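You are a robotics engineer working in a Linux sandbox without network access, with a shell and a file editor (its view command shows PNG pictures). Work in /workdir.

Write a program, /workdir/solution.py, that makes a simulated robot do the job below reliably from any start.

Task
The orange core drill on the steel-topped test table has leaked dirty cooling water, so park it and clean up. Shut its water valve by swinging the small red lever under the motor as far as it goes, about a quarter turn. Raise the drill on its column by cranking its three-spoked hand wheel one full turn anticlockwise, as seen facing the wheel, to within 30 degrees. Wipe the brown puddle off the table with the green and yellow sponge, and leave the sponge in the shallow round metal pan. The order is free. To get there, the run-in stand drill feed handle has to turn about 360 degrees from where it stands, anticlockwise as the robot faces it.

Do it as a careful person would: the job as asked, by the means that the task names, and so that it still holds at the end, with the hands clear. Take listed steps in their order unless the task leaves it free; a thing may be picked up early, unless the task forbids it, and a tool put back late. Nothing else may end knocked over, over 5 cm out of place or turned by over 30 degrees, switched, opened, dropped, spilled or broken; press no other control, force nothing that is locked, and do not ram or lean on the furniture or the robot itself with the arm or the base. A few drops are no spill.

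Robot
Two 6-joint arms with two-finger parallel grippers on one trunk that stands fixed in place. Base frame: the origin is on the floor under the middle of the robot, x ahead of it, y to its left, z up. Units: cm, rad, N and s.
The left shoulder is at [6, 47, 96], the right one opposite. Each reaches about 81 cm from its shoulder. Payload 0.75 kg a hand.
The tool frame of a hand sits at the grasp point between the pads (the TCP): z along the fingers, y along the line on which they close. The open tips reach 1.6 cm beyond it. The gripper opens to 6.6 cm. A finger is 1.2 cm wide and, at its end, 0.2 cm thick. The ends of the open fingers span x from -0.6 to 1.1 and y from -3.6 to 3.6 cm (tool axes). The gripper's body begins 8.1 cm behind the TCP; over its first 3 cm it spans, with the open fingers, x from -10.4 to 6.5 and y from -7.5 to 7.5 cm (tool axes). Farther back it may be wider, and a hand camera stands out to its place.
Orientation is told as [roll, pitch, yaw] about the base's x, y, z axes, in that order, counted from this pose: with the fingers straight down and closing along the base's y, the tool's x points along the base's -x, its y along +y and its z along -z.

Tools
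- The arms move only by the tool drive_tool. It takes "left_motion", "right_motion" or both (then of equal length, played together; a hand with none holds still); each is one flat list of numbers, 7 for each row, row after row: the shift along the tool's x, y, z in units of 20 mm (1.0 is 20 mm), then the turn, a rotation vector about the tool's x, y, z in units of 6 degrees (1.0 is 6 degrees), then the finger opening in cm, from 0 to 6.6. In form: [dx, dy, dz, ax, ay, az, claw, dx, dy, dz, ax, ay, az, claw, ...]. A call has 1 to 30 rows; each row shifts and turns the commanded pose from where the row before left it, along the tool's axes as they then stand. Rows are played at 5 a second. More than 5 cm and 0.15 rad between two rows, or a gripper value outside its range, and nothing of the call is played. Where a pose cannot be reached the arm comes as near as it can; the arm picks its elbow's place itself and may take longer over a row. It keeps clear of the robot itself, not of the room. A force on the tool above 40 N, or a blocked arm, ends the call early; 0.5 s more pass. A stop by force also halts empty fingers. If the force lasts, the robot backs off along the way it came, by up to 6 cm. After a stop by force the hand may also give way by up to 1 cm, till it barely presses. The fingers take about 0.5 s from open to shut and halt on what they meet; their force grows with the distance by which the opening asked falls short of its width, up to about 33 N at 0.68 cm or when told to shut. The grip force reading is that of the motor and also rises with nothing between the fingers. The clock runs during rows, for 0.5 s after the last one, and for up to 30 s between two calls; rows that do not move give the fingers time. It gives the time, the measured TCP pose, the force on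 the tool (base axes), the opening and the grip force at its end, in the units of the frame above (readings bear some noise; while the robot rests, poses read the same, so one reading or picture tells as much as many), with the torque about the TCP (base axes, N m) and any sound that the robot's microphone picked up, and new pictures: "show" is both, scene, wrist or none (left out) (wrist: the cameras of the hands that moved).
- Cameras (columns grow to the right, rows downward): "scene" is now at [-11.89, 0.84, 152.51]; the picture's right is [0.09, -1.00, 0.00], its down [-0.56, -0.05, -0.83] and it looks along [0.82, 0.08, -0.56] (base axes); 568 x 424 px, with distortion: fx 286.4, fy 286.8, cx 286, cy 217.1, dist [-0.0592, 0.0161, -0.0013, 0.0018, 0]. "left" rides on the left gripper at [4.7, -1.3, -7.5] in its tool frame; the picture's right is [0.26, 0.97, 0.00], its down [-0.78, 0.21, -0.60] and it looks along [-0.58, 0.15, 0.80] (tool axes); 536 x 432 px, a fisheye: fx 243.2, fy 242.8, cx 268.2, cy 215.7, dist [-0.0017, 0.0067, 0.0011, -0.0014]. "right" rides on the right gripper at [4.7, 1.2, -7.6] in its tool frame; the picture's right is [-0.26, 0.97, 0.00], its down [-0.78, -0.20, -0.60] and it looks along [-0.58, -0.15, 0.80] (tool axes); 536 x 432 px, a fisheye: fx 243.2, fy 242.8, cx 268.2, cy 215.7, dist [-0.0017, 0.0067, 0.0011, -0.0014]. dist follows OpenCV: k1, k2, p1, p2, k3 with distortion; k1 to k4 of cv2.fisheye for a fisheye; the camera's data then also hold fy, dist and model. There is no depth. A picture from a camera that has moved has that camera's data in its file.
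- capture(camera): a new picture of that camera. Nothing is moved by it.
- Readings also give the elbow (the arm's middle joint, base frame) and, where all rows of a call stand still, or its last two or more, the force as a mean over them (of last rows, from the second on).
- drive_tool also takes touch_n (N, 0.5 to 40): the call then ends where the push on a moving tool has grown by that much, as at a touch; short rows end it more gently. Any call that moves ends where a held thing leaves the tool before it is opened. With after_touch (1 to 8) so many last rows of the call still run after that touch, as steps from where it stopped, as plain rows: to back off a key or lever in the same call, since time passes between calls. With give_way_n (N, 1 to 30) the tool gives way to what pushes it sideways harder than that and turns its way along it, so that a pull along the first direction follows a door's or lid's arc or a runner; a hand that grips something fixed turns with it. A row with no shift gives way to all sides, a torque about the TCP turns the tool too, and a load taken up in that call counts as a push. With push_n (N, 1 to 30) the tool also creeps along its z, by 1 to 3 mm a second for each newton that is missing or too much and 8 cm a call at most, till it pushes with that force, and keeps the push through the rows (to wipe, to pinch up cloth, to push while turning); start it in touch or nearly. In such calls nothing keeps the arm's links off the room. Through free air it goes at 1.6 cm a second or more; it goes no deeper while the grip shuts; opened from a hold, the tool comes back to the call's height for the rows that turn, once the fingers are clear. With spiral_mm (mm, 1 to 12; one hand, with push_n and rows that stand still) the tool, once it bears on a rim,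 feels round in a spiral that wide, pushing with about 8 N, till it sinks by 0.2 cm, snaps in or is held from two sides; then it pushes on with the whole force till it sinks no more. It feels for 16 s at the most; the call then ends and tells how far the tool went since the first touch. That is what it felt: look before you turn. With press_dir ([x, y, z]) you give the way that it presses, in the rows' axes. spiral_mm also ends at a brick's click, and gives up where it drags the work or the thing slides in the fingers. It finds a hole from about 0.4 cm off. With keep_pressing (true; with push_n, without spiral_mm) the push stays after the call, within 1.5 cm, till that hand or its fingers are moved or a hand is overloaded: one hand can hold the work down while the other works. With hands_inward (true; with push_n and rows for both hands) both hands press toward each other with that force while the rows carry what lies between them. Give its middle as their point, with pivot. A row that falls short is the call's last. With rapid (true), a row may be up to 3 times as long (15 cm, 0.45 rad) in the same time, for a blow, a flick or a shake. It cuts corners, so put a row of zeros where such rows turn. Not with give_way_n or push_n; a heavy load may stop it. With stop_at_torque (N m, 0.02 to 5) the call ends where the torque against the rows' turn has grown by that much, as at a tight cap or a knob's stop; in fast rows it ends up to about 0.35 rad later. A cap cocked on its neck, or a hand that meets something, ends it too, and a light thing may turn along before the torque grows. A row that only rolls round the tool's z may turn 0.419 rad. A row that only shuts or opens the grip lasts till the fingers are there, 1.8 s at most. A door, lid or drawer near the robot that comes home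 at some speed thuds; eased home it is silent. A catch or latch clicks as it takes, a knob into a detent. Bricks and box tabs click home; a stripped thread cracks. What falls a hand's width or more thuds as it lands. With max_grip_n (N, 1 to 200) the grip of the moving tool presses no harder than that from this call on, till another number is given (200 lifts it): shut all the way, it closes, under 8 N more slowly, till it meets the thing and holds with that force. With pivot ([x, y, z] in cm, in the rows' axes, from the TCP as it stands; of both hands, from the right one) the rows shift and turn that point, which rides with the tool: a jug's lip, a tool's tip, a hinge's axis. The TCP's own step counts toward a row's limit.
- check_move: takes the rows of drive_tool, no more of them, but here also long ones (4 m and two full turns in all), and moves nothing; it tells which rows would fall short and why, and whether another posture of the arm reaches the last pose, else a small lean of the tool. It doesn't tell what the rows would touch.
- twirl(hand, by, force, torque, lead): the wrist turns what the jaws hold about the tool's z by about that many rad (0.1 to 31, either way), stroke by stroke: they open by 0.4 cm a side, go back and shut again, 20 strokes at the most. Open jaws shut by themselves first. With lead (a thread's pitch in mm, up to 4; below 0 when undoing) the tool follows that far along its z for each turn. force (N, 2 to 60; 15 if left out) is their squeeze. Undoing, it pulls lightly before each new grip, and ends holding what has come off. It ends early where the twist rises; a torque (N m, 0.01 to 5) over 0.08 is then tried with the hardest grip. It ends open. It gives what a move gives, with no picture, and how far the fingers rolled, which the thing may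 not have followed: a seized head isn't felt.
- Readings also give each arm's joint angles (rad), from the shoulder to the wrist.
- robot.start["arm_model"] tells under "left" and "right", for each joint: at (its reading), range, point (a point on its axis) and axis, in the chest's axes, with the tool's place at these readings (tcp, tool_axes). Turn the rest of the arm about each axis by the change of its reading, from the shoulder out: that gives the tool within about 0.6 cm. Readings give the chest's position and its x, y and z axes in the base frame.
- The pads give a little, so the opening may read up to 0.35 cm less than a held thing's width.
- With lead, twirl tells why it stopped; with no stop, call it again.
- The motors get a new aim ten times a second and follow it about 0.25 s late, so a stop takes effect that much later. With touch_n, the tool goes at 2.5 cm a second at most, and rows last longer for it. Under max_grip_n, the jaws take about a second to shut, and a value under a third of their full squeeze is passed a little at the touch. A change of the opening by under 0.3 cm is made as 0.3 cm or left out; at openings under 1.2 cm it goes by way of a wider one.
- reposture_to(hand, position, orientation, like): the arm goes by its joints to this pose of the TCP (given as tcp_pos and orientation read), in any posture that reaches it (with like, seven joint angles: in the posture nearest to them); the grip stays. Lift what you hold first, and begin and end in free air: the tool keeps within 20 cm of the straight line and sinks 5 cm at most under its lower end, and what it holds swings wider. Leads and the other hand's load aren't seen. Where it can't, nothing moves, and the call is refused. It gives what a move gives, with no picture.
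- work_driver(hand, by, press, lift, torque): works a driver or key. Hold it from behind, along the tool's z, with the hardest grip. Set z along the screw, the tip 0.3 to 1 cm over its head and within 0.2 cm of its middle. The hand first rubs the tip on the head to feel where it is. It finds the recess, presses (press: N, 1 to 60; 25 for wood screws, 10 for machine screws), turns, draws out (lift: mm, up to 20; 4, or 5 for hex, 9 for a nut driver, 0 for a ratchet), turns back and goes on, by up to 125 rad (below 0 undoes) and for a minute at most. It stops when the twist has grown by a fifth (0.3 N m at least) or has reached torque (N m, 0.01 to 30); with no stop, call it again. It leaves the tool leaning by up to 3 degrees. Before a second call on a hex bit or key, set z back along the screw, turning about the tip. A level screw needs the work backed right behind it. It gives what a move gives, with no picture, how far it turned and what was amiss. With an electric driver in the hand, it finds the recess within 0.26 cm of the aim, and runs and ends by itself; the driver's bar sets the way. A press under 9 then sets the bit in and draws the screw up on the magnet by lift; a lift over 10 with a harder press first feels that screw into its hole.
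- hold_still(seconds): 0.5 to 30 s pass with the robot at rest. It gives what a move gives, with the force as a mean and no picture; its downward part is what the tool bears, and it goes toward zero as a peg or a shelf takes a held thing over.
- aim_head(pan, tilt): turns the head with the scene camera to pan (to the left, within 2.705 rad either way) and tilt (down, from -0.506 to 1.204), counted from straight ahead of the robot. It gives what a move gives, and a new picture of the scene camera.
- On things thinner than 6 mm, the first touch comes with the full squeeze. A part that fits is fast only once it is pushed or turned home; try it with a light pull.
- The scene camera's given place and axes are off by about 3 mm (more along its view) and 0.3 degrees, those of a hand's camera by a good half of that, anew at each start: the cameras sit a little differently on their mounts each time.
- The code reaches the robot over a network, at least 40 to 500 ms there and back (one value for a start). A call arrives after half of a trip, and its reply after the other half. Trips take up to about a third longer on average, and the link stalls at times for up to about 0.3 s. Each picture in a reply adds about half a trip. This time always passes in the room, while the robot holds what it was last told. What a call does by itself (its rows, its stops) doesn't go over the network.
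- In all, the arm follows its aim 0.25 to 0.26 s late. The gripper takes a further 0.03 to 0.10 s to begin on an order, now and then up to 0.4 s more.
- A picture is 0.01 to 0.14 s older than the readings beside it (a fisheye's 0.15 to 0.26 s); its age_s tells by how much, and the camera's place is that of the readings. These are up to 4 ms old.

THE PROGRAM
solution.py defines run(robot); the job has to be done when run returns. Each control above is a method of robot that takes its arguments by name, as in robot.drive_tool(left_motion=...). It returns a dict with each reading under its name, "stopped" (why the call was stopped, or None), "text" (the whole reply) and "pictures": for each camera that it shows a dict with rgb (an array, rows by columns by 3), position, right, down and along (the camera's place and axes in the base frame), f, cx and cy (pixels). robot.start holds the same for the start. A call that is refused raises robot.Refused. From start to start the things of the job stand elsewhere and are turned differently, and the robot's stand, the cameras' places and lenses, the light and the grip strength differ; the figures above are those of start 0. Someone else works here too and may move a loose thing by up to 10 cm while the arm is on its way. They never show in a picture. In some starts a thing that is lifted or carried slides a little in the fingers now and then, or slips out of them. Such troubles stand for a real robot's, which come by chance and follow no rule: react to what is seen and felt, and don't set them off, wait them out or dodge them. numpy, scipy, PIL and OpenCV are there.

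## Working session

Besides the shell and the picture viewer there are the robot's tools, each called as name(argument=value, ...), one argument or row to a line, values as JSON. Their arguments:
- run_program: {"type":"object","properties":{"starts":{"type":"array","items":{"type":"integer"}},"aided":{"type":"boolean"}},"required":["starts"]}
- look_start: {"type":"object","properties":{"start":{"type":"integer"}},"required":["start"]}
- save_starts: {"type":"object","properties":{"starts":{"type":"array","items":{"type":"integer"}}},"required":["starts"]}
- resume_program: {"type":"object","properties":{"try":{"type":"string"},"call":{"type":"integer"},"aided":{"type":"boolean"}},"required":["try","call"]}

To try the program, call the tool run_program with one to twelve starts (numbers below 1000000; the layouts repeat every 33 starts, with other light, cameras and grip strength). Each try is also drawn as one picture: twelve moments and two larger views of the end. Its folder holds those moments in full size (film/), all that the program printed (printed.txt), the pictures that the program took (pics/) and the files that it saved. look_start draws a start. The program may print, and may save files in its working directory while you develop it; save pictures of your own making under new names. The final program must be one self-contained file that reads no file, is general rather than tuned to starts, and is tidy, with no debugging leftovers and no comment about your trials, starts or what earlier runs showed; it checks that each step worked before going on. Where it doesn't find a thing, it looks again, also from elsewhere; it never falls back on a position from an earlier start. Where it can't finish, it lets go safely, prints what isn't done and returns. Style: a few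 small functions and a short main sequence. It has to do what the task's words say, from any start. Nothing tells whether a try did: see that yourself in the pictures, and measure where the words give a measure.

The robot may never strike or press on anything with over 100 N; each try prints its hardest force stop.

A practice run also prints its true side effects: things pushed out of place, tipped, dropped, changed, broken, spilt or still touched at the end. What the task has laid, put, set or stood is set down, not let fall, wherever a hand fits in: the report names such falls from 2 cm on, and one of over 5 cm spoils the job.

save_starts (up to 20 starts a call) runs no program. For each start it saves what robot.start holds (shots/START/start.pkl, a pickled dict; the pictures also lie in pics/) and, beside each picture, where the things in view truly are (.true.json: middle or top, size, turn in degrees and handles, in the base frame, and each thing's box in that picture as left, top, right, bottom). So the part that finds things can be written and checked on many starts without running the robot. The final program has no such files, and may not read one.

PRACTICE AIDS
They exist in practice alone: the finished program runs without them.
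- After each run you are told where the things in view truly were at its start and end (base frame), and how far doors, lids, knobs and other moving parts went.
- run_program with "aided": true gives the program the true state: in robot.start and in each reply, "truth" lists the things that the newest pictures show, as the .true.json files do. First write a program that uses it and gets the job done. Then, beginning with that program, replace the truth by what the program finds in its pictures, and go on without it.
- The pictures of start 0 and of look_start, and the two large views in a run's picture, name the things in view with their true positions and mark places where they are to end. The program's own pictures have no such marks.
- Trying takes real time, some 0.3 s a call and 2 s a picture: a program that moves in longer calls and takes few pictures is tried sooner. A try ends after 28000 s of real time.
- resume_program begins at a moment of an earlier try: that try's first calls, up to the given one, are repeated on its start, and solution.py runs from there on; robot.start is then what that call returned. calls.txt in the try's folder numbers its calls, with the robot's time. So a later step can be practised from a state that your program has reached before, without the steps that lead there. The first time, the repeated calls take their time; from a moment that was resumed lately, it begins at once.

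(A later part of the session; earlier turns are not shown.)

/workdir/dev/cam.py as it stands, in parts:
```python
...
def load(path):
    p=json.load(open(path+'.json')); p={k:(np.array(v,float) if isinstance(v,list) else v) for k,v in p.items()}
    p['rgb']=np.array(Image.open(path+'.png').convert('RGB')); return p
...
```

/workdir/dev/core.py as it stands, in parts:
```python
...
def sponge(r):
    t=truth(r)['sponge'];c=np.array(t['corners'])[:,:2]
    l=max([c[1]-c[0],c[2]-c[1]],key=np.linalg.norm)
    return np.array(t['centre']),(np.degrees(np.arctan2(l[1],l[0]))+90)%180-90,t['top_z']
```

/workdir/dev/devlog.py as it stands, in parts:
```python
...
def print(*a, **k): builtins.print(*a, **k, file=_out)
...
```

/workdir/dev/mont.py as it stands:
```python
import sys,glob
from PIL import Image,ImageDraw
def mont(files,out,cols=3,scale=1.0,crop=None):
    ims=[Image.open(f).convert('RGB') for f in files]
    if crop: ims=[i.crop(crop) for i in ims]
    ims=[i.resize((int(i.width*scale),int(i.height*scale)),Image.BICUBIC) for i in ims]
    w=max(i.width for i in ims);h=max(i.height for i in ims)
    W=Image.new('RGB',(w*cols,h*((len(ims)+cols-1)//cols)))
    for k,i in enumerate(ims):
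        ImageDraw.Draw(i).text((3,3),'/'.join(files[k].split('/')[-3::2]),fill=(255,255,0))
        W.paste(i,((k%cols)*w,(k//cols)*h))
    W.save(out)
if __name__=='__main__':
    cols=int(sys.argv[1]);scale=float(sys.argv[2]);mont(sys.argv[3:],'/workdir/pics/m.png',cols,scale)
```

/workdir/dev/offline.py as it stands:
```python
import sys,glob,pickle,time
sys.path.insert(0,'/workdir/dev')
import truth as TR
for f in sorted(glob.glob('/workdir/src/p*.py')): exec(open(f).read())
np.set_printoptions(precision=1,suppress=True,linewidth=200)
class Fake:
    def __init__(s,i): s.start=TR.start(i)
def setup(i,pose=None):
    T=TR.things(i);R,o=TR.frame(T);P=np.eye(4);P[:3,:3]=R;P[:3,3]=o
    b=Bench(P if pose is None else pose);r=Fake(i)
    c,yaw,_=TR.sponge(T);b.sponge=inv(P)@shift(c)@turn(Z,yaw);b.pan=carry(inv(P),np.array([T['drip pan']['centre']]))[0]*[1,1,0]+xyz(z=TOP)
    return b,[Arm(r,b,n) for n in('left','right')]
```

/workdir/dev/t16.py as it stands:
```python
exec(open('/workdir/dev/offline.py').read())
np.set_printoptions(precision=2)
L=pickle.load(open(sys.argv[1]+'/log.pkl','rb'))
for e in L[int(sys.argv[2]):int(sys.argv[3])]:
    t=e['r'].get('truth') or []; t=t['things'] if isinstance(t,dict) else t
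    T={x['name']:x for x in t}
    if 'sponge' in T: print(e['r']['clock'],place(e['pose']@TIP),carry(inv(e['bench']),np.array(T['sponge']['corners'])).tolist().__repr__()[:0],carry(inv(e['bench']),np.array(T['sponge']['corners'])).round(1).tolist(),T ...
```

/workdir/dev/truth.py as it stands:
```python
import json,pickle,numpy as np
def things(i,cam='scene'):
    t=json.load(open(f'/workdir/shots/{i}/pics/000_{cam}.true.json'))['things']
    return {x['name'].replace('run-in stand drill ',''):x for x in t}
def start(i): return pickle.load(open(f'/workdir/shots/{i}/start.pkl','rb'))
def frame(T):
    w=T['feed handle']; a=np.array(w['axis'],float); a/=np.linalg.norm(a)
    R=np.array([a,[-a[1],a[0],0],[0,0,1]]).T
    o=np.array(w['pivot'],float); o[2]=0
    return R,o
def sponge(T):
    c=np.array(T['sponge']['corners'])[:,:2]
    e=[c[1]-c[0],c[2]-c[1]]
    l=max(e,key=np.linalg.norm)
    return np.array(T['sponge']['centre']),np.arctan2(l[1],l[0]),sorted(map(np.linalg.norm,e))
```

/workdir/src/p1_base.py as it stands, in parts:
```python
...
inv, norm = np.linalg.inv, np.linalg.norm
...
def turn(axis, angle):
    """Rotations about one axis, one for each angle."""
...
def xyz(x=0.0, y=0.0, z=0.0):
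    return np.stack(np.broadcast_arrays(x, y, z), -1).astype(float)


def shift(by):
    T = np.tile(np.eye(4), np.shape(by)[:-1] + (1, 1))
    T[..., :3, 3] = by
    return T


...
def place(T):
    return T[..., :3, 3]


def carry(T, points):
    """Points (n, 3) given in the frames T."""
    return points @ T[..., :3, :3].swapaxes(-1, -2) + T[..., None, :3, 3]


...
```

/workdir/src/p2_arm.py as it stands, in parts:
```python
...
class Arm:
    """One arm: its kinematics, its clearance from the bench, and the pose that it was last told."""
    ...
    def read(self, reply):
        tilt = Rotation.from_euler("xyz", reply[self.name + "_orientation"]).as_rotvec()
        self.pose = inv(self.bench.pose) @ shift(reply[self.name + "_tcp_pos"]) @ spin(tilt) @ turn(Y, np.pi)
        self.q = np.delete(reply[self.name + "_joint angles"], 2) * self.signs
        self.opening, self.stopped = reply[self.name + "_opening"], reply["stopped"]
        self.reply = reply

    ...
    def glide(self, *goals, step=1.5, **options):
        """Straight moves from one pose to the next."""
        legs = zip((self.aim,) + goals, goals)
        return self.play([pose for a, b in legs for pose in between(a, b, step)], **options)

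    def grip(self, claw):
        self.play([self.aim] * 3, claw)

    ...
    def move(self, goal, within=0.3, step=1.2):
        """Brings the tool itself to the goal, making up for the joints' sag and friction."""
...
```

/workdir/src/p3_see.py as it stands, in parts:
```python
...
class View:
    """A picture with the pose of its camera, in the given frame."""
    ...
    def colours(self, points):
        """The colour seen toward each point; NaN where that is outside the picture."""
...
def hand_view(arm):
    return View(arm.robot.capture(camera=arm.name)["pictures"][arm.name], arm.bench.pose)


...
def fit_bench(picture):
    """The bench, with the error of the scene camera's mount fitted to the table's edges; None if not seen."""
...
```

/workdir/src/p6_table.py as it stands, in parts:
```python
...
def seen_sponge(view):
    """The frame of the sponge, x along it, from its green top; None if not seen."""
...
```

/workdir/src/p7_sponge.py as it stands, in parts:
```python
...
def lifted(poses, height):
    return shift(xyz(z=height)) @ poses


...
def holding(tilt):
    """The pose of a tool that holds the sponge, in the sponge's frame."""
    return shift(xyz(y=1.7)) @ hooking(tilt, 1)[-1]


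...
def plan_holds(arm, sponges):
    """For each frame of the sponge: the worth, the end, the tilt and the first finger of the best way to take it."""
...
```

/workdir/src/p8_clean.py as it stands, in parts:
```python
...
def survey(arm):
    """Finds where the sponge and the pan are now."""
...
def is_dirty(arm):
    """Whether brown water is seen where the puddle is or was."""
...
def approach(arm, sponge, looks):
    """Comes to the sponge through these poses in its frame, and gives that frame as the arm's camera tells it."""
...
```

```bash
cd /workdir; cat runs/023_start12/log.txt runs/023_start2/log.txt | cut -c1-180
```

```text
      view 1 scene scene_view<lookouts<survey<clean_up sp [-8.7 51.7 73.6] -15
   sponge 10.64 x 6.47 scale 0.91 [-7.6 52.5 75.2] yaw -14
   pan [-22.7  52.6  72. ] match 0.46 rival 0.18
      view 2 scene scene_view<is_dirty<clean_up sp [-8.7 51.7 73.6] -15
   stains [(2651, array([-15.,  39.]))]
   hold 0.4818578025748824 [180.  25.  -1.]
  4.9 l travel<approach<ta n15 [-11.   50.5  84.2] lag [ 0.1 -0.3  0.1] F [-17  10   2] op 6.6 [-29  39  79  34  47 -31] sp [-8.7 51.7 73.6] -15 
  5.6 l move<approach<take n1 [-10.6  50.1  83.9] lag [-0.3 -0.  -0.5] F [ 5 -2  6] op 6.6 [-29  39  80  35  45 -32] sp [-8.7 51.7 73.6] -15 
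  6.4 l move<approach<take n1 [-10.9  50.   83.3] lag [-0.4  0.2 -0.5] F [ 2 -1  3] op 6.6 [-29  40  80  34  45 -31] sp [-8.7 51.7 73.6] -15 
      view 3 left hand_view<approach<take<use_sponge<clean_up sp [-8.7 51.7 73.6] -15
   sponge 10.40 x 6.54 scale 0.91 [-8.1 50.  75.2] yaw -14
   step [-1.5 -2.5  1.1] -2.507503755145023e-05
  7.7 l move<approach<take n3 [-9.8 48.8 80.5] lag [ 0.2 -0.4  0.2] F [-17   9   4] op 6.6 [-30  46  75  36  45 -34] sp [-8.7 51.7 73.6] -15 
      view 4 left hand_view<approach<take<use_sponge<clean_up sp [-8.7 51.7 73.6] -15
   sponge 10.40 x 6.51 scale 0.90 [-8.1 50.  75.2] yaw -14
   step [ 0.  -0.1 -0.2] 1.1116668743208482e-05
  9.0 l move<take<use_spon n3 [-9.8 48.6 77.6] lag [-0.1 -0.3 -0.1] F [-1  1  5] op 6.6 [-30  49  75  38  42 -37] sp [-8.7 51.7 73.6] -15 
 13.0 l take<use_sponge<cl n17 [-9.6 51.5 74.9] lag [ 0.3 -0.1  1.5] F [16 -7 -6] op 6.6 [-20  48  80   6  29 -10] sp [-8.6 52.4 75.3] 9 
 13.8 l move<take<use_spon n1 [-9.3 51.6 74.9] lag [ 0.5 -0.2  2. ] F [19 -7 -8] op 6.6 [-20  48  80   7  27 -11] sp [-8.6 52.4 75.3] 10 
 14.6 l move<take<use_spon n1 [-9.2 51.7 75.2] lag [ 0.5 -0.2  2.2] F [19 -8 -8] op 6.6 [-20  47  81   6  27 -10] sp [-8.6 52.4 75.3] 10 
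      view 5 left hand_view<take<use_sponge<clean_up sp [-8.6 52.4 75.3] 10
 20.6 l grip<take<use_spon n3 [-9.2 51.7 75.4] lag [ 0.5 -0.2  2. ] F [11 -4 -1] op 3.6 [-20  47  81   6  27 -10] sp [-8.4 52.7 75.4] 3 
   grip 0.7 3.63
   FAILED the sponge is not held
 22.0 l grip<let_go<clean_ n3 [-9.2 51.7 75.4] lag [ 0.5 -0.2  2. ] F [11 -4 -7] op 6.6 [-20  47  81   6  27 -10] sp [-8.5 52.5 75.3] 3 
 23.6 l move<let_go<clean_ n5 [-11.3  52.3  80.1] lag [ 0.1 -0.4  1.8] F [18 -5 -8] op 6.6 [-20  38  88   5  29 -10] sp [-8.5 52.5 75.3] 3 
 27.6 l travel<go_home<loo n15 [-39.6  70.3 115.6] lag [-0.6  0.   0.2] F [8 1 5] op 6.6 [  0 -18  90   0 109   0] sp [-8.5 52.5 75.3] 3 
      view 6 scene scene_view<lookouts<survey<clean_up sp [-8.5 52.5 75.3] 3
   pan [-22.7  52.6  72. ] match 0.47 rival 0.15
      view 7 left hand_view<lookouts<survey<clean_up sp [-8.5 52.5 75.3] 3
   sponge 11.30 x 1.43 scale 1.63 [-3.6 54.9 75.2] yaw 0
   sponge 0.49 x 0.49 scale 17.69 [-10.2  55.8  75.2] yaw -90
 30.8 l travel<lookouts<su n11 [-19.   50.4  94.6] lag [ 0.1 -0.4 -0.1] F [-17   8  -3] op 6.6 [-27  21  85   8  62 -29] sp [-8.5 52.5 75.3] 3 
      view 8 scene scene_view<lookouts<survey<clean_up sp [-8.5 52.5 75.3] 3
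      view 9 left hand_view<lookouts<survey<clean_up sp [-8.5 52.5 75.3] 3
   sponge 11.89 x 1.02 scale 3.24 [-4.6 53.5 75.2] yaw 4
 32.6 l travel<lookouts<su n4 [-24.8  38.1  94.3] lag [-0.  -0.1  0.2] F [-14  14  -3] op 6.6 [-43  25  79  11  66 -47] sp [-8.5 52.5 75.3] 3 
      view 10 scene scene_view<lookouts<survey<clean_up sp [-8.5 52.5 75.3] 3
   sponge 0.58 x 0.58 scale 10.97 [-2.6 55.8 75.2] yaw -0
      view 11 left hand_view<lookouts<survey<clean_up sp [-8.5 52.5 75.3] 3
   sponge 4.33 x 0.75 scale 3.20 [-0.8 55.3 75.2] yaw 3
 35.2 l travel<lookouts<su n7 [-15.   57.7  92.8] lag [0.2 0.3 1.8] F [21 -6  0] op 6.6 [-16  24  82   5  61 -18] sp [-8.5 52.5 75.3] 3 
      view 12 scene scene_view<lookouts<survey<clean_up sp [-8.5 52.5 75.3] 3
      view 13 left hand_view<lookouts<survey<clean_up sp [-8.5 52.5 75.3] 3
   sponge 11.78 x 1.03 scale 1.97 [-5.5 52.8 75.2] yaw 2
      view 1 scene scene_view<lookouts<survey<clean_up sp [-4.3 53.8 73.6] 73
   sponge 9.01 x 7.09 scale 0.95 [-3.8 53.  75.2] yaw 72
   pan [-22.9  52.8  72. ] match 0.50 rival 0.21
      view 2 scene scene_view<is_dirty<clean_up sp [-4.3 53.8 73.6] 73
   stains [(2698, array([-15.,  40.])), (975, array([-6., 50.])), (127, array([-4., 59.]))]
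   hold -0.72 [ 0. 25. -1.]
   nudge [-2.5  3.  60. ] worth 0.14 press 0.13
  6.1 l travel<approach<nu n17 [-6.5 55.3 81.2] lag [ 0.3 -0.3  0.6] F [-22   6   4] op 6.6 [-16  54  58 -20  38  35] sp [-4.3 53.8 73.6] 73 
  6.9 l move<approach<nudg n1 [-6.  54.9 81.2] lag [-0.1 -0.3  0. ] F [ 6 -1  5] op 6.6 [-16  54  58 -21  36  36] sp [-4.3 53.8 73.6] 73 
  7.7 l move<approach<nudg n1 [-6.4 54.9 80.4] lag [ 0.  -0.2  0.3] F [-17   6   3] op 6.6 [-16  55  58 -21  37  36] sp [-4.3 53.8 73.6] 73 
      view 3 left hand_view<approach<nudge<clean_up sp [-4.3 53.8 73.6] 73
   sponge 9.22 x 6.57 scale 0.98 [-4.7 53.8 75.2] yaw 73
   step [-1.1  0.8  0.2] 0.7226177495541825
  9.2 l grip<nudge<clean_u n3 [-6.5 54.9 80.4] lag [ 0.1 -0.2  0.4] F [-25   6   3] op 4.0 [-16  55  57 -21  38  35] sp [-4.3 53.8 73.6] 73 
 10.5 l move<nudge<clean_u n3 [-4.8 53.9 78.1] lag [ 0.2 -0.4  0.4] F [-27   7   6] op 4.0 [-16  61  50 -21  37  35] sp [-4.3 53.8 73.6] 73 
 11.3 l move<nudge<clean_u n1 [-4.9 53.9 77.6] lag [-0.2 -0.1 -0.1] F [ 6 -1  3] op 4.0 [-16  62  50 -21  37  35] sp [-4.3 53.8 73.6] 73 
 21.8 l nudge<clean_up     n47 [-7.1 56.8 76.2] lag [-0.5 -0.  -1. ] F [-19  10   9] op 4.0 [-26  61  54  37  45 -69] sp [-6.3 57.1 73.6] -54 
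 23.6 l move<nudge<clean_u n6 [-7.4 57.  78.8] lag [ 0.4 -0.4  3. ] F [12 -7 -9] op 4.0 [-26  58  54  35  48 -65] sp [-7.1 57.5 73.6] -49 
 24.6 l move<nudge<clean_u n2 [-7.2 56.9 80.4] lag [ 0.4 -0.4  2.8] F [ 26 -12  -8] op 4.0 [-26  57  54  35  48 -66] sp [-7.1 57.5 73.6] -49 
 26.0 l grip<let_go<clean_ n3 [-7.2 56.9 80.5] lag [ 0.4 -0.4  2.8] F [ 25 -13  -8] op 6.6 [-26  57  54  35  48 -66] sp [-7.1 57.5 73.6] -49 
 27.5 l move<let_go<clean_ n5 [-10.   55.9  84.5] lag [ 0.1 -0.2  2.6] F [ 22 -11  -7] op 6.6 [-28  48  63  36  49 -69] sp [-7.1 57.5 73.6] -49 
 31.5 l travel<go_home<loo n16 [-44.4  76.8 115.8] lag [-0.6  0.   0. ] F [11 -2  9] op 6.6 [  0 -18  90   0 109   0] sp [-7.1 57.5 73.6] -49 
      view 4 scene scene_view<lookouts<survey<clean_up sp [-7.1 57.5 73.6] -49
   sponge 9.72 x 6.56 scale 0.93 [-6.7 56.8 75.2] yaw -50
   pan [-22.9  52.6  72. ] match 0.45 rival 0.20
      view 5 scene scene_view<is_dirty<clean_up sp [-7.1 57.5 73.6] -49
   stains [(2712, array([-15.,  40.])), (30, array([-13.,  57.]))]
   hold 0.23325186426368064 [180.  35.  -1.]
   nudge [-2.5  0.  30. ] worth 0.47 press 0.57
 37.3 l travel<approach<nu n16 [-9.7 58.2 81.8] lag [ 0.1 -0.4 -0.1] F [-19   5   4] op 6.6 [-17  44  76  -5  26   8] sp [-7.1 57.5 73.6] -49 
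 38.1 l move<approach<nudg n1 [-9.2 57.8 81.2] lag [-0.3 -0.2 -0.5] F [5 0 6] op 6.6 [-17  45  76  -5  23   7] sp [-7.1 57.5 73.6] -49 
 38.9 l move<approach<nudg n1 [-9.6 57.8 80.7] lag [-0.3 -0.1 -0.5] F [-2  1  3] op 6.6 [-17  45  77  -4  23   6] sp [-7.1 57.5 73.6] -49 
      view 6 left hand_view<approach<nudge<clean_up sp [-7.1 57.5 73.6] -49
   sponge 9.07 x 6.11 scale 0.97 [-8.  57.5 75.2] yaw -49
   step [-1.6  0.8  0.2] 1.0095171298576069
 40.4 l grip<nudge<clean_u n3 [-9.7 57.8 80.5] lag [-0.2 -0.1 -0.2] F [-2  2  3] op 4.0 [-17  45  77  -3  24   6] sp [-7.1 57.5 73.6] -49 
 41.5 l move<nudge<clean_u n3 [-8.3 57.6 78. ] lag [ 0.4  0.  -0. ] F [-19   5   6] op 4.0 [-17  50  72  -6  22   8] sp [-7.1 57.5 73.6] -49 
 42.4 l move<nudge<clean_u n1 [-8.2 57.7 77.4] lag [ 0.2 -0.  -0. ] F [-21   7   5] op 4.0 [-17  51  72  -5  23   7] sp [-7.1 57.5 73.6] -49 
 48.3 l nudge<clean_up     n27 [-10.4  57.9  76.1] lag [-0.6 -0.4 -0.9] F [-13   8  10] op 4.0 [-24  52  75  42  29 -66] sp [-9.  58.3 73.8] -23 
 50.3 l move<nudge<clean_u n6 [-10.8  57.7  79.2] lag [ 0.4 -0.3  2.5] F [16 -7 -9] op 4.0 [-24  48  75  36  33 -60] sp [-9.7 58.3 73.6] -21 
 51.3 l move<nudge<clean_u n2 [-10.4  58.   80.2] lag [ 0.4 -0.2  2.5] F [ 21 -11  -8] op 4.0 [-24  47  75  37  32 -61] sp [-9.7 58.3 73.6] -21 
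 52.6 l grip<let_go<clean_ n3 [-10.3  58.   80.3] lag [ 0.4 -0.2  2.5] F [ 19 -10  -8] op 6.6 [-24  47  75  37  32 -61] sp [-9.7 58.3 73.6] -21 
 54.2 l move<let_go<clean_ n5 [-13.3  57.6  84.5] lag [ 0.1 -0.2  2.2] F [18 -7 -7] op 6.6 [-26  38  84  38  33 -63] sp [-9.7 58.3 73.6] -21 
 58.0 l travel<go_home<loo n15 [-44.3  76.7 115.7] lag [-0.7  0.1  0.2] F [11 -1  8] op 6.6 [  0 -18  90   0 109   0] sp [-9.7 58.3 73.6] -21 
      view 7 scene scene_view<lookouts<survey<clean_up sp [-9.7 58.3 73.6] -21
   sponge 9.30 x 6.46 scale 0.93 [-9.6 57.8 75.2] yaw -21
   pan [-23.1  52.6  72. ] match 0.45 rival 0.22
      view 8 scene scene_view<is_dirty<clean_up sp [-9.7 58.3 73.6] -21
   stains [(2724, array([-15.,  40.])), (492, array([-7., 54.]))]
   hold 0.530392516217642 [180.  30.  -1.]
 62.4 l travel<approach<ta n15 [-13.8  56.8  84.1] lag [ 0.2 -0.5  0. ] F [-16   8   4] op 6.6 [-27  39  82  36  36 -26] sp [-9.7 58.3 73.6] -21 
 63.4 l move<approach<take n1 [-13.4  55.9  83.3] lag [-0.  -0.2 -0.1] F [-10   5   4] op 6.6 [-28  40  81  38  35 -28] sp [-9.7 58.3 73.6] -21 
 64.1 l move<approach<take n1 [-13.6  56.1  83. ] lag [ 0.  -0.1 -0. ] F [-17   9   3] op 6.6 [-28  40  81  37  35 -28] sp [-9.7 58.3 73.6] -21 
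      view 9 left hand_view<approach<take<use_sponge<clean_up sp [-9.7 58.3 73.6] -21
   sponge 9.43 x 6.25 scale 0.95 [-10.2  58.4  75.2] yaw -21
   step [-1.2  0.5  0.6] 0.21619573812015858
 65.6 l move<approach<take n4 [-11.5  57.1  80. ] lag [ 0.1 -0.   0.2] F [-17   7   6] op 6.6 [-25  46  77  39  32 -29] sp [-9.7 58.3 73.6] -21 
 66.4 l move<approach<take n1 [-11.6  57.2  79.8] lag [-0.2  0.1 -0.1] F [-10   5   4] op 6.6 [-25  46  77  38  33 -27] sp [-9.7 58.3 73.6] -21 
      view 10 left hand_view<approach<take<use_sponge<clean_up sp [-9.7 58.3 73.6] -21
   sponge 9.41 x 6.19 scale 0.95 [-10.1  58.4  75.2] yaw -20
   step [ 0.2  0.1 -0.2] 0.5729571944107972
 67.7 l move<take<use_spon n3 [-11.8  57.4  77.1] lag [-0.   0.  -0.1] F [-9  3  7] op 6.6 [-25  49  77  41  31 -31] sp [-9.7 58.3 73.6] -21 
 71.7 l take<use_sponge<cl n17 [-10.7  60.2  75.8] lag [ 0.1 -0.   0. ] F [-20   4   5] op 6.6 [-15  49  77  -6  24  10] sp [-9.1 59.2 73.7] -25 
 72.5 l move<take<use_spon n1 [-10.4  60.2  75.1] lag [ 0.3 -0.1  0.2] F [-18   4   6] op 6.6 [-15  50  77  -7  23  11] sp [-8.9 59.4 73.6] -25 
 73.2 l move<take<use_spon n1 [-10.4  60.2  74.9] lag [ 0.1 -0.1  0.1] F [-19   4   5] op 6.6 [-15  51  76  -7  23  11] sp [-8.9 59.4 73.6] -24 
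      view 11 left hand_view<take<use_sponge<clean_up sp [-8.9 59.4 73.6] -24
 75.2 l grip<take<use_spon n3 [-10.3  60.2  75. ] lag [-0.  -0.1 -0.1] F [-5  0  0] op 3.5 [-15  51  76  -7  24  11] sp [-8.8 59.4 73.7] -22 STOP 1 : the held thing left the tool; 
   grip 8.0 3.53
 77.0 l move<ferry<wipe    n6 [-10.4  60.2  79.3] lag [ 0.5 -0.1  1.8] F [13 -4 -8] op 3.5 [-15  46  76  -6  28  10] sp [-8.9 59.4 77.7] -23 
   grip 7.5 3.51
 78.8 l move<ferry<wipe    n6 [-13.   54.6  79.5] lag [ 0.3 -0.3  1.6] F [22 -8 -8] op 3.5 [-21  44  79  -4  27   7] sp [-11.6  53.6  77.9] -28 
   grip 7.1 3.51
 80.5 l move<ferry<wipe    n6 [-15.6  49.   79.5] lag [ 0.1 -0.5  1.5] F [11 -5 -6] op 3.5 [-27  44  79  -3  27   5] sp [-14.2  47.9  78. ] -34 
   grip 7.2 3.51
 82.4 l move<ferry<wipe    n6 [-18.3  43.   80.4] lag [ 0.1 -0.4 -0.1] F [-13  10   1] op 3.5 [-34  44  78  -1  27   2] sp [-17.   41.8  78.8] -38 
 83.2 l move<ferry<wipe    n1 [-18.3  43.   80.1] lag [ 0.  -0.1 -0.7] F [-17  10   4] op 3.5 [-34  45  78  -3  27   4] sp [-17.1  41.7  78.5] -38 
 84.0 l move<ferry<wipe    n1 [-18.4  43.2  79.3] lag [-0.  -0.1 -0.6] F [-17  11   3] op 3.5 [-34  46  77  -2  29   3] sp [-17.2  41.9  77.7] -38 
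   grip 6.8 3.51
 85.8 l move<ferry<wipe    n6 [-21.   37.7  79.4] lag [-0.2 -0.4 -0.6] F [-16  14   4] op 3.5 [-39  47  73   0  30   1] sp [-19.9  36.4  77.8] -43 
   grip 7.4 3.51
 87.2 l move<wipe<use_spon n4 [-21.   37.2  75.3] lag [-0.4 -0.2 -0.9] F [-8  6  8] op 3.5 [-40  52  72   0  25   1] sp [-19.9  35.9  73.7] -43 
 88.0 l move<wipe<use_spon n1 [-21.   37.3  75. ] lag [-0.6  0.  -1.1] F [-15  13   7] op 3.5 [-40  53  72   0  26   1] sp [-19.9  35.9  73.7] -43 
 97.7 l wipe<use_sponge<cl n42 [-17.5  36.5  74.2] lag [-1.4 -0.9 -0.7] F [ 20 -10   1] op 3.6 [-38  60  60   0  30   1] sp [-16.3  35.2  73.6] -41 
   grip 9.3 3.57
 99.7 l move<ferry<over_pa n7 [-18.8  35.8  78.7] lag [ 0.2 -0.5  2.2] F [ 14 -11  -8] op 3.5 [-40  54  62   1  35   0] sp [-17.7  34.4  77.1] -43 
100.7 l move<ferry<over_pa n2 [-17.5  36.5  79.9] lag [ 0.5 -0.7  2.6] F [ 0  0 -8] op 3.5 [-38  53  61   0  35   2] sp [-16.3  35.2  78.3] -43 
   grip 7.5 3.51
102.4 l move<ferry<over_pa n6 [-19.6  42.2  80. ] lag [ 0.2 -0.2  1.7] F [ 18 -12  -7] op 3.5 [-33  44  79 -17  28  30] sp [-18.6  40.7  78.4] -53 
   grip 7.5 3.51
104.2 l move<ferry<over_pa n6 [-22.   47.9  80. ] lag [ 0.1 -0.   1.3] F [ 16  -9 -10] op 3.5 [-26  38  92 -36  29  63] sp [-21.2  46.3  78.3] -63 
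   grip 7.2 3.51
106.0 l move<ferry<over_pa n6 [-24.4  53.7  79.9] lag [0.2 0.  1.1] F [16 -6 -9] op 3.5 [-19  33 100 -43  35  85] sp [-24.   52.1  78.2] -73 
   grip 7.7 3.51
      view 12 left hand_view<over_pan<use_sponge<clean_up sp [-24.1  52.1  78.2] -73
   pan [-23.7  52.8  72.4] match 0.33 rival 0.30
   moved [ 0.4 -0.3  0. ]
      view 13 scene scene_view<is_dirty<use_sponge<clean_up sp [-24.1  52.1  78.2] -73
   stains []
107.4 l move<use_sponge<cl n1 [-23.7  53.4  80.7] lag [ 0.2  0.1 -0.3] F [-14   3   2] op 3.5 [-19  33  99 -43  35  85] sp [-23.3  51.7  79. ] -74 
108.2 l move<use_sponge<cl n1 [-23.8  53.5  80.2] lag [ 0.1  0.  -0.8] F [-12   4   5] op 3.5 [-19  34  98 -42  36  84] sp [-23.4  51.8  78.4] -73 
109.1 l move<use_sponge<cl n1 [-24.   53.6  79.6] lag [-0.4 -0.1 -1. ] F [-1  1  5] op 3.5 [-19  34  99 -43  35  85] sp [-23.6  51.9  77.9] -73 
110.5 l move<use_sponge<cl n4 [-23.6  53.3  75.3] lag [-0.4  0.  -1.1] F [-13   6  11] op 3.5 [-19  41  97 -48  32  91] sp [-23.4  51.7  74. ] -73 
111.2 l move<use_sponge<cl n1 [-23.7  53.4  75.1] lag [-0.6  0.1 -1.3] F [-10   3   8] op 3.5 [-19  41  97 -47  32  91] sp [-23.4  51.7  73.9] -72 
112.0 l move<use_sponge<cl n1 [-23.8  53.4  75. ] lag [-0.8  0.1 -1.4] F [-12   5   9] op 3.5 [-19  41  97 -46  32  89] sp [-23.4  51.7  73.9] -72 
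114.2 l grip<let_go<clean_ n3 [-23.8  53.3  75. ] lag [-0.7  0.2 -1.5] F [-8  2  0] op 6.6 [-19  41  96 -46  32  89] sp [-23.5  51.9  73.9] -75 
116.2 l move<let_go<clean_ n7 [-24.5  55.5  79.5] lag [0.  0.1 1.1] F [ 14  -5 -10] op 6.6 [-17  33 101 -43  35  87] sp [-23.9  52.2  73.9] -71 
120.0 l travel<go_home<loo n15 [-44.7  76.7 115.2] lag [-0.2  0.1  0.7] F [ 1 -1 -8] op 6.6 [  0 -19  92  -1 108   0] sp [-23.9  52.2  73.9] -71 
      view 14 scene scene_view<lookouts<survey<clean_up sp [-23.9  52.2  73.9] -71
   sponge 8.99 x 6.73 scale 1.00 [-23.4  51.9  75.2] yaw -71
   pan [-22.9  52.8  72. ] match 0.78 rival 0.25
      view 15 scene scene_view<is_dirty<clean_up sp [-23.9  52.2  73.9] -71
   stains []
```

```bash
cd /workdir; ls runs/023_start12/film; python3 dev/mont.py 3 0.8 $(ls runs/023_start12/pics/*left.png | sed -n 2,4p) $(ls runs/023_start2/pics/*left.png | sed -n 4,6p)
```

```text
00_0s.png
01_0s.png
02_1s.png
03_6s.png
04_13s.png
05_21s.png
06_28s.png
07_28s.png
08_31s.png
09_33s.png
10_35s.png
11_35s.png
```

View /workdir/pics/m.png

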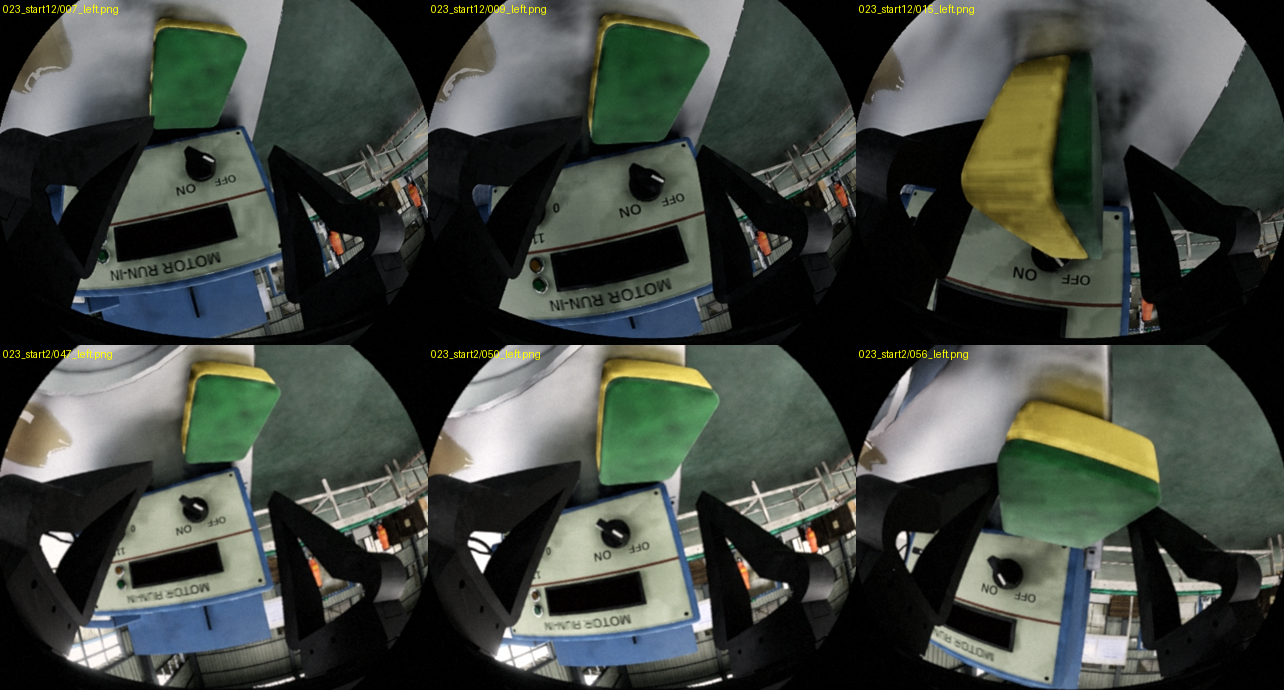

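```bash
cd /workdir; cat > dev/t17.py <<'EOF'
exec(open('/workdir/dev/offline.py').read())
np.set_printoptions(precision=2)
for i in range(33):
    T=TR.things(i);c=np.array(T['sponge']['corners'])
    print(i,norm((np.roll(c,1,0)-c)[:,:2],axis=1),T['sponge']['top_z'],end=' | ' if i%2==0 else '\n')
EOF
python3 dev/t17.py; echo; python3 dev/t16.py runs/023_start12 2 9;  python3 - <<'EOF'
import cv2
a=[cv2.imread(f'/workdir/runs/023_start12/film/{n}.png') for n in ('03_6s','04_13s')]
print(a[0].shape)
EOF
```

```text
0 [8.98 5.92 8.98 5.92] 75.2 | 1 [9. 6. 9. 6.] 75.2
2 [9.01 5.98 8.92 6.01] 75.2 | 3 [6.   9.01 6.   9.01] 75.2
4 [8.93 6.02 8.93 6.02] 75.2 | 5 [8.91 5.96 8.99 6.02] 75.2
6 [8.93 6.05 8.99 5.96] 75.2 | 7 [6.02 8.93 6.02 8.93] 75.2
8 [6. 9. 6. 9.] 75.2 | 9 [6.  9.  5.9 8.9] 75.2
10 [6.01 8.98 6.01 8.98] 75.2 | 11 [8.9 6.  8.9 6. ] 75.2
12 [6.02 8.93 6.02 8.93] 75.2 | 13 [5.94 8.99 5.94 8.99] 75.2
14 [5.95 8.92 5.95 8.92] 75.2 | 15 [8.96 5.92 8.96 5.92] 75.2
16 [8.99 5.96 8.99 5.96] 75.2 | 17 [9.05 6.06 8.95 6.09] 75.2
18 [5.94 8.95 5.94 8.95] 75.2 | 19 [8.92 6.   8.92 6.  ] 75.2
20 [8.9 6.  8.9 6. ] 75.2 | 21 [6.09 8.95 6.09 8.95] 75.2
22 [6.04 8.96 6.04 8.96] 75.2 | 23 [5.98 8.93 5.98 8.93] 75.2
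24 [9.02 5.97 9.02 5.97] 75.2 | 25 [8.93 5.94 8.93 5.94] 75.2
26 [8.92 5.95 8.92 5.95] 75.2 | 27 [5.98 8.98 5.98 8.98] 75.2
28 [8.94 6.02 9.   5.94] 75.2 | 29 [6.02 8.99 6.02 8.99] 75.2
30 [8.96 6.04 8.96 6.04] 75.2 | 31 [6.02 8.94 6.02 8.94] 75.2
32 [8.95 5.94 9.04 5.93] 75.2 | 
6.4 [-10.31  50.41  81.87]  [[-3.7, 53.4, 72.3], [-12.3, 55.8, 72.3], [-13.8, 50.0, 72.3], [-5.2, 47.6, 74.9]] 75.2
7.7 [-9.26 49.17 79.02]  [[-3.7, 53.4, 72.3], [-12.3, 55.8, 72.3], [-13.8, 50.0, 72.3], [-5.2, 47.6, 74.9]] 75.2
9.0 [-9.24 48.98 76.18]  [[-3.7, 53.4, 72.3], [-12.3, 55.8, 72.3], [-13.8, 50.0, 72.3], [-5.2, 47.6, 74.9]] 75.2
13.0 [-9.24 51.38 73.33]  [[-3.6, 51.7, 73.3], [-4.2, 54.7, 77.2], [-13.4, 53.2, 77.1], [-12.8, 50.2, 73.4]] 78.5
13.8 [-8.89 51.52 73.34]  [[-3.6, 51.7, 73.3], [-4.2, 54.7, 77.2], [-13.4, 53.1, 77.1], [-12.8, 50.2, 73.4]] 78.5
14.6 [-8.76 51.58 73.68]  [[-3.6, 51.7, 73.3], [-4.2, 54.7, 77.2], [-13.4, 53.1, 77.1], [-12.8, 50.2, 73.4]] 78.5
20.6 [-8.77 51.63 73.81]  [[-3.7, 51.3, 73.4], [-3.8, 54.5, 77.1], [-13.1, 54.1, 77.2], [-12.9, 50.9, 73.7]] 78.7
(400, 640, 3)
```

```bash
cd /workdir; cat > dev/t18.py <<'EOF'
exec(open('/workdir/dev/offline.py').read())
np.set_printoptions(precision=2)
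B=pickle.load(open('/workdir/dev/benches.pkl','rb'))
W=[];Ln=[]
for i in range(33):
    b,arms=setup(i);v=View(TR.start(i)['pictures']['scene'],*B[i])
    S=b.sponge;sight=(place(S)-place(v.pose))@S[:3,:3];ang=np.degrees(np.arctan2(abs(sight[1]),abs(sight[0])))
    for ax,out,ok in((1,W,ang<25),(0,Ln,ang>65)):
        if not ok: continue
        s=np.arange(-7,7,0.02);o=np.linspace(-1.5,1.5,9)
        P=np.zeros((9,len(s),3));P[...,ax]=s;P[...,1-ax]=o[:,None];P[...,2]=1.5
        c=v.colours(carry(S,P)).mean(0);g=c[:,1]-c[:,0]
        mid=np.median(g[300:400]);m=g>0.5*mid
        out.append((i,ang,m.sum()*0.02))
print(np.array(W));print(np.array(Ln))
EOF
python3 dev/t18.py
cat > dev/e14.py <<'EOF'
def run(robot):
    bench=fit_bench(robot.start['pictures']['scene'])
    arms=[Arm(robot,bench,n) for n in('left','right')]
    arm=min(arms,key=lambda a:norm(place(a.shoulder)[:2]-[-15,50]))
    survey(arm);is_dirty(arm)
    w,end,tilt,side=plan_holds(arm,bench.sponge[None])[0]
    S=bench.sponge@turn(Z,end);H=holding(tilt)
    felt=approach(arm,S,[H@shift(xyz(z=-b)) for b in(13,9,6.5,4.5)])
    for dy in(-3,3):
        arm.move(felt@shift(xyz(0,dy))@H@shift(xyz(z=-6.5)),0.4);seen_sponge(hand_view(arm))
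    print('felt',place(felt))
    P=felt@shift(xyz(-1,6*np.sign(-felt[1,1])))@H
    arm.grip(0)
    arm.move(lifted(P,5),0.5)
    arm.move(lifted(P,1.5),0.5)
    for k in range(14):
        arm.glide(lifted(arm.aim,-0.35));print('      corner z %.2f'%carry(arm.pose,xyz(0.85,0,[1.6]))[0,2])
    arm.move(lifted(P,5),0.5)
    arm.move(felt@H@shift(xyz(z=-4.5)),0.4);hand_view(arm)
    for k in range(10):
        arm.glide(lifted(arm.aim,-0.3));print('      corner z %.2f'%carry(arm.pose,xyz(0.85,0,[1.6]))[0,2]);hand_view(arm)
EOF
python3 dev/mk.py e14.py
```

```text
[[ 0.    6.79  6.46]
 [ 1.   17.03  6.42]
 [ 5.   14.02  6.56]
 [11.   21.47  6.68]
 [16.   14.14  6.28]
 [20.   18.83  6.1 ]
 [26.    1.33  6.4 ]
 [30.   10.34  6.24]]
[[ 3.   71.55  9.84]
 [ 7.   85.07  9.54]
 [ 8.   71.36  9.54]
 [ 9.   75.32  9.72]
 [13.   79.79  9.5 ]
 [14.   67.76  9.4 ]
 [18.   70.97  9.68]
 [21.   81.9   9.64]
 [22.   77.36  9.28]
 [23.   77.31  9.38]
 [27.   75.41  9.72]]
```

run_program(
  starts=[12,29],
)

```text
start 12: the program ran to its end; ended at 48 s after 63 calls; force stops 1, the hardest at 40 N; side effects: sponge was laid on the spill, not wiped over it; picture: runs/024_start12/film.png
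truly, at the start (base frame, cm): run-in stand drill water valve middle [68.3, -32.5, 92.1], turned to 80.0 degrees (shut 0.0, open 80.0); run-in stand drill feed handle middle [61.2, -24.2, 108.5], turned to 0.1 degrees (shut 0.0, open 360.0); sponge middle [61.5, 28.3, 73.6]; drip pan middle [46.5, 28.0, 73.5], turned -90.0 degrees; run-in stand drill carriage middle [70.0, -31.3, 110.5], slid to -0.0 (shut 0.0, open 26.0)
truly, at the end (base frame, cm): run-in stand drill water valve middle [68.3, -32.5, 92.1], turned to 80.0 degrees (shut 0.0, open 80.0); run-in stand drill feed handle middle [61.2, -24.2, 108.5], turned to 0.1 degrees (shut 0.0, open 360.0); sponge middle [61.5, 28.3, 73.6]; drip pan middle [46.5, 28.0, 73.5], turned -90.0 degrees; run-in stand power switch middle [68.8, 27.9, 77.8], turned to 0.0 degrees (shut 0.0, open 90.0); run-in stand volts dial middle [68.8, 16.2, 77.8], turned to 0.0 degrees (shut 0.0, open 180.0); run-in stand drill plug middle [74.8, 4.0, 86.0], turned -90.0 degrees; run-in stand drill carriage middle [70.0, -31.3, 110.5], slid to -0.0 (shut 0.0, open 26.0); core bit middle [59.8, 20.2, 34.0], turned -101.0 degrees
truly, parts that move: run-in stand drill water valve turns from 0 (shut) to 80 (open) degrees: 80 at the start, 80 to 80 on the way, 80 at the end; run-in stand drill feed handle turns from 0 (shut) to 360 (open) degrees: 0.1 at the start, 0.1 to 0.1 on the way, 0.1 at the end; run-in stand drill carriage slides from 0 (shut) to 260 (open) mm: -0 at the start, -0 to -0 on the way, -0 at the end; run-in stand power switch turns from 0 (shut) to 90 (open) degrees: 0 at the start, 0 to 0 on the way, 0 at the end; run-in stand volts dial turns from 0 (shut) to 180 (open) degrees: 0 at the start, 0 to 0 on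 the way, 0 at the end

start 29: the program ran to its end; ended at 57 s after 63 calls; force stops 1, the hardest at 40 N; side effects: sponge is still touched; sponge was laid on the spill, not wiped over it; picture: runs/024_start29/film.png
truly, at the start (base frame, cm): run-in stand drill water valve middle [73.3, -27.5, 92.1], turned to 80.0 degrees (shut 0.0, open 80.0); run-in stand drill feed handle middle [66.2, -19.2, 108.5], turned to 0.1 degrees (shut 0.0, open 360.0); sponge middle [66.3, 31.8, 73.6]; drip pan middle [51.5, 33.0, 73.5], turned -90.0 degrees
truly, at the end (base frame, cm): run-in stand drill water valve middle [73.3, -27.5, 92.1], turned to 80.0 degrees (shut 0.0, open 80.0); run-in stand drill feed handle middle [66.2, -19.2, 108.5], turned to 0.1 degrees (shut 0.0, open 360.0); sponge middle [66.3, 31.8, 73.6]; drip pan middle [51.5, 33.0, 73.5], turned -90.0 degrees; run-in stand power switch middle [73.8, 32.9, 77.8], turned to 0.0 degrees (shut 0.0, open 90.0); run-in stand volts dial middle [73.8, 21.2, 77.8], turned to 0.0 degrees (shut 0.0, open 180.0); run-in stand drill plug middle [79.8, 9.0, 86.0], turned -90.0 degrees; core bit middle [64.8, 25.2, 34.0], turned -101.0 degrees
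truly, parts that move: run-in stand drill water valve turns from 0 (shut) to 80 (open) degrees: 80 at the start, 80 to 80 on the way, 80 at the end; run-in stand drill feed handle turns from 0 (shut) to 360 (open) degrees: 0.1 at the start, 0.1 to 0.1 on the way, 0.1 at the end; run-in stand power switch turns from 0 (shut) to 90 (open) degrees: 0 at the start, 0 to 0 on the way, 0 at the end; run-in stand volts dial turns from 0 (shut) to 180 (open) degrees: 0 at the start, 0 to 0 on the way, 0 at the end
```

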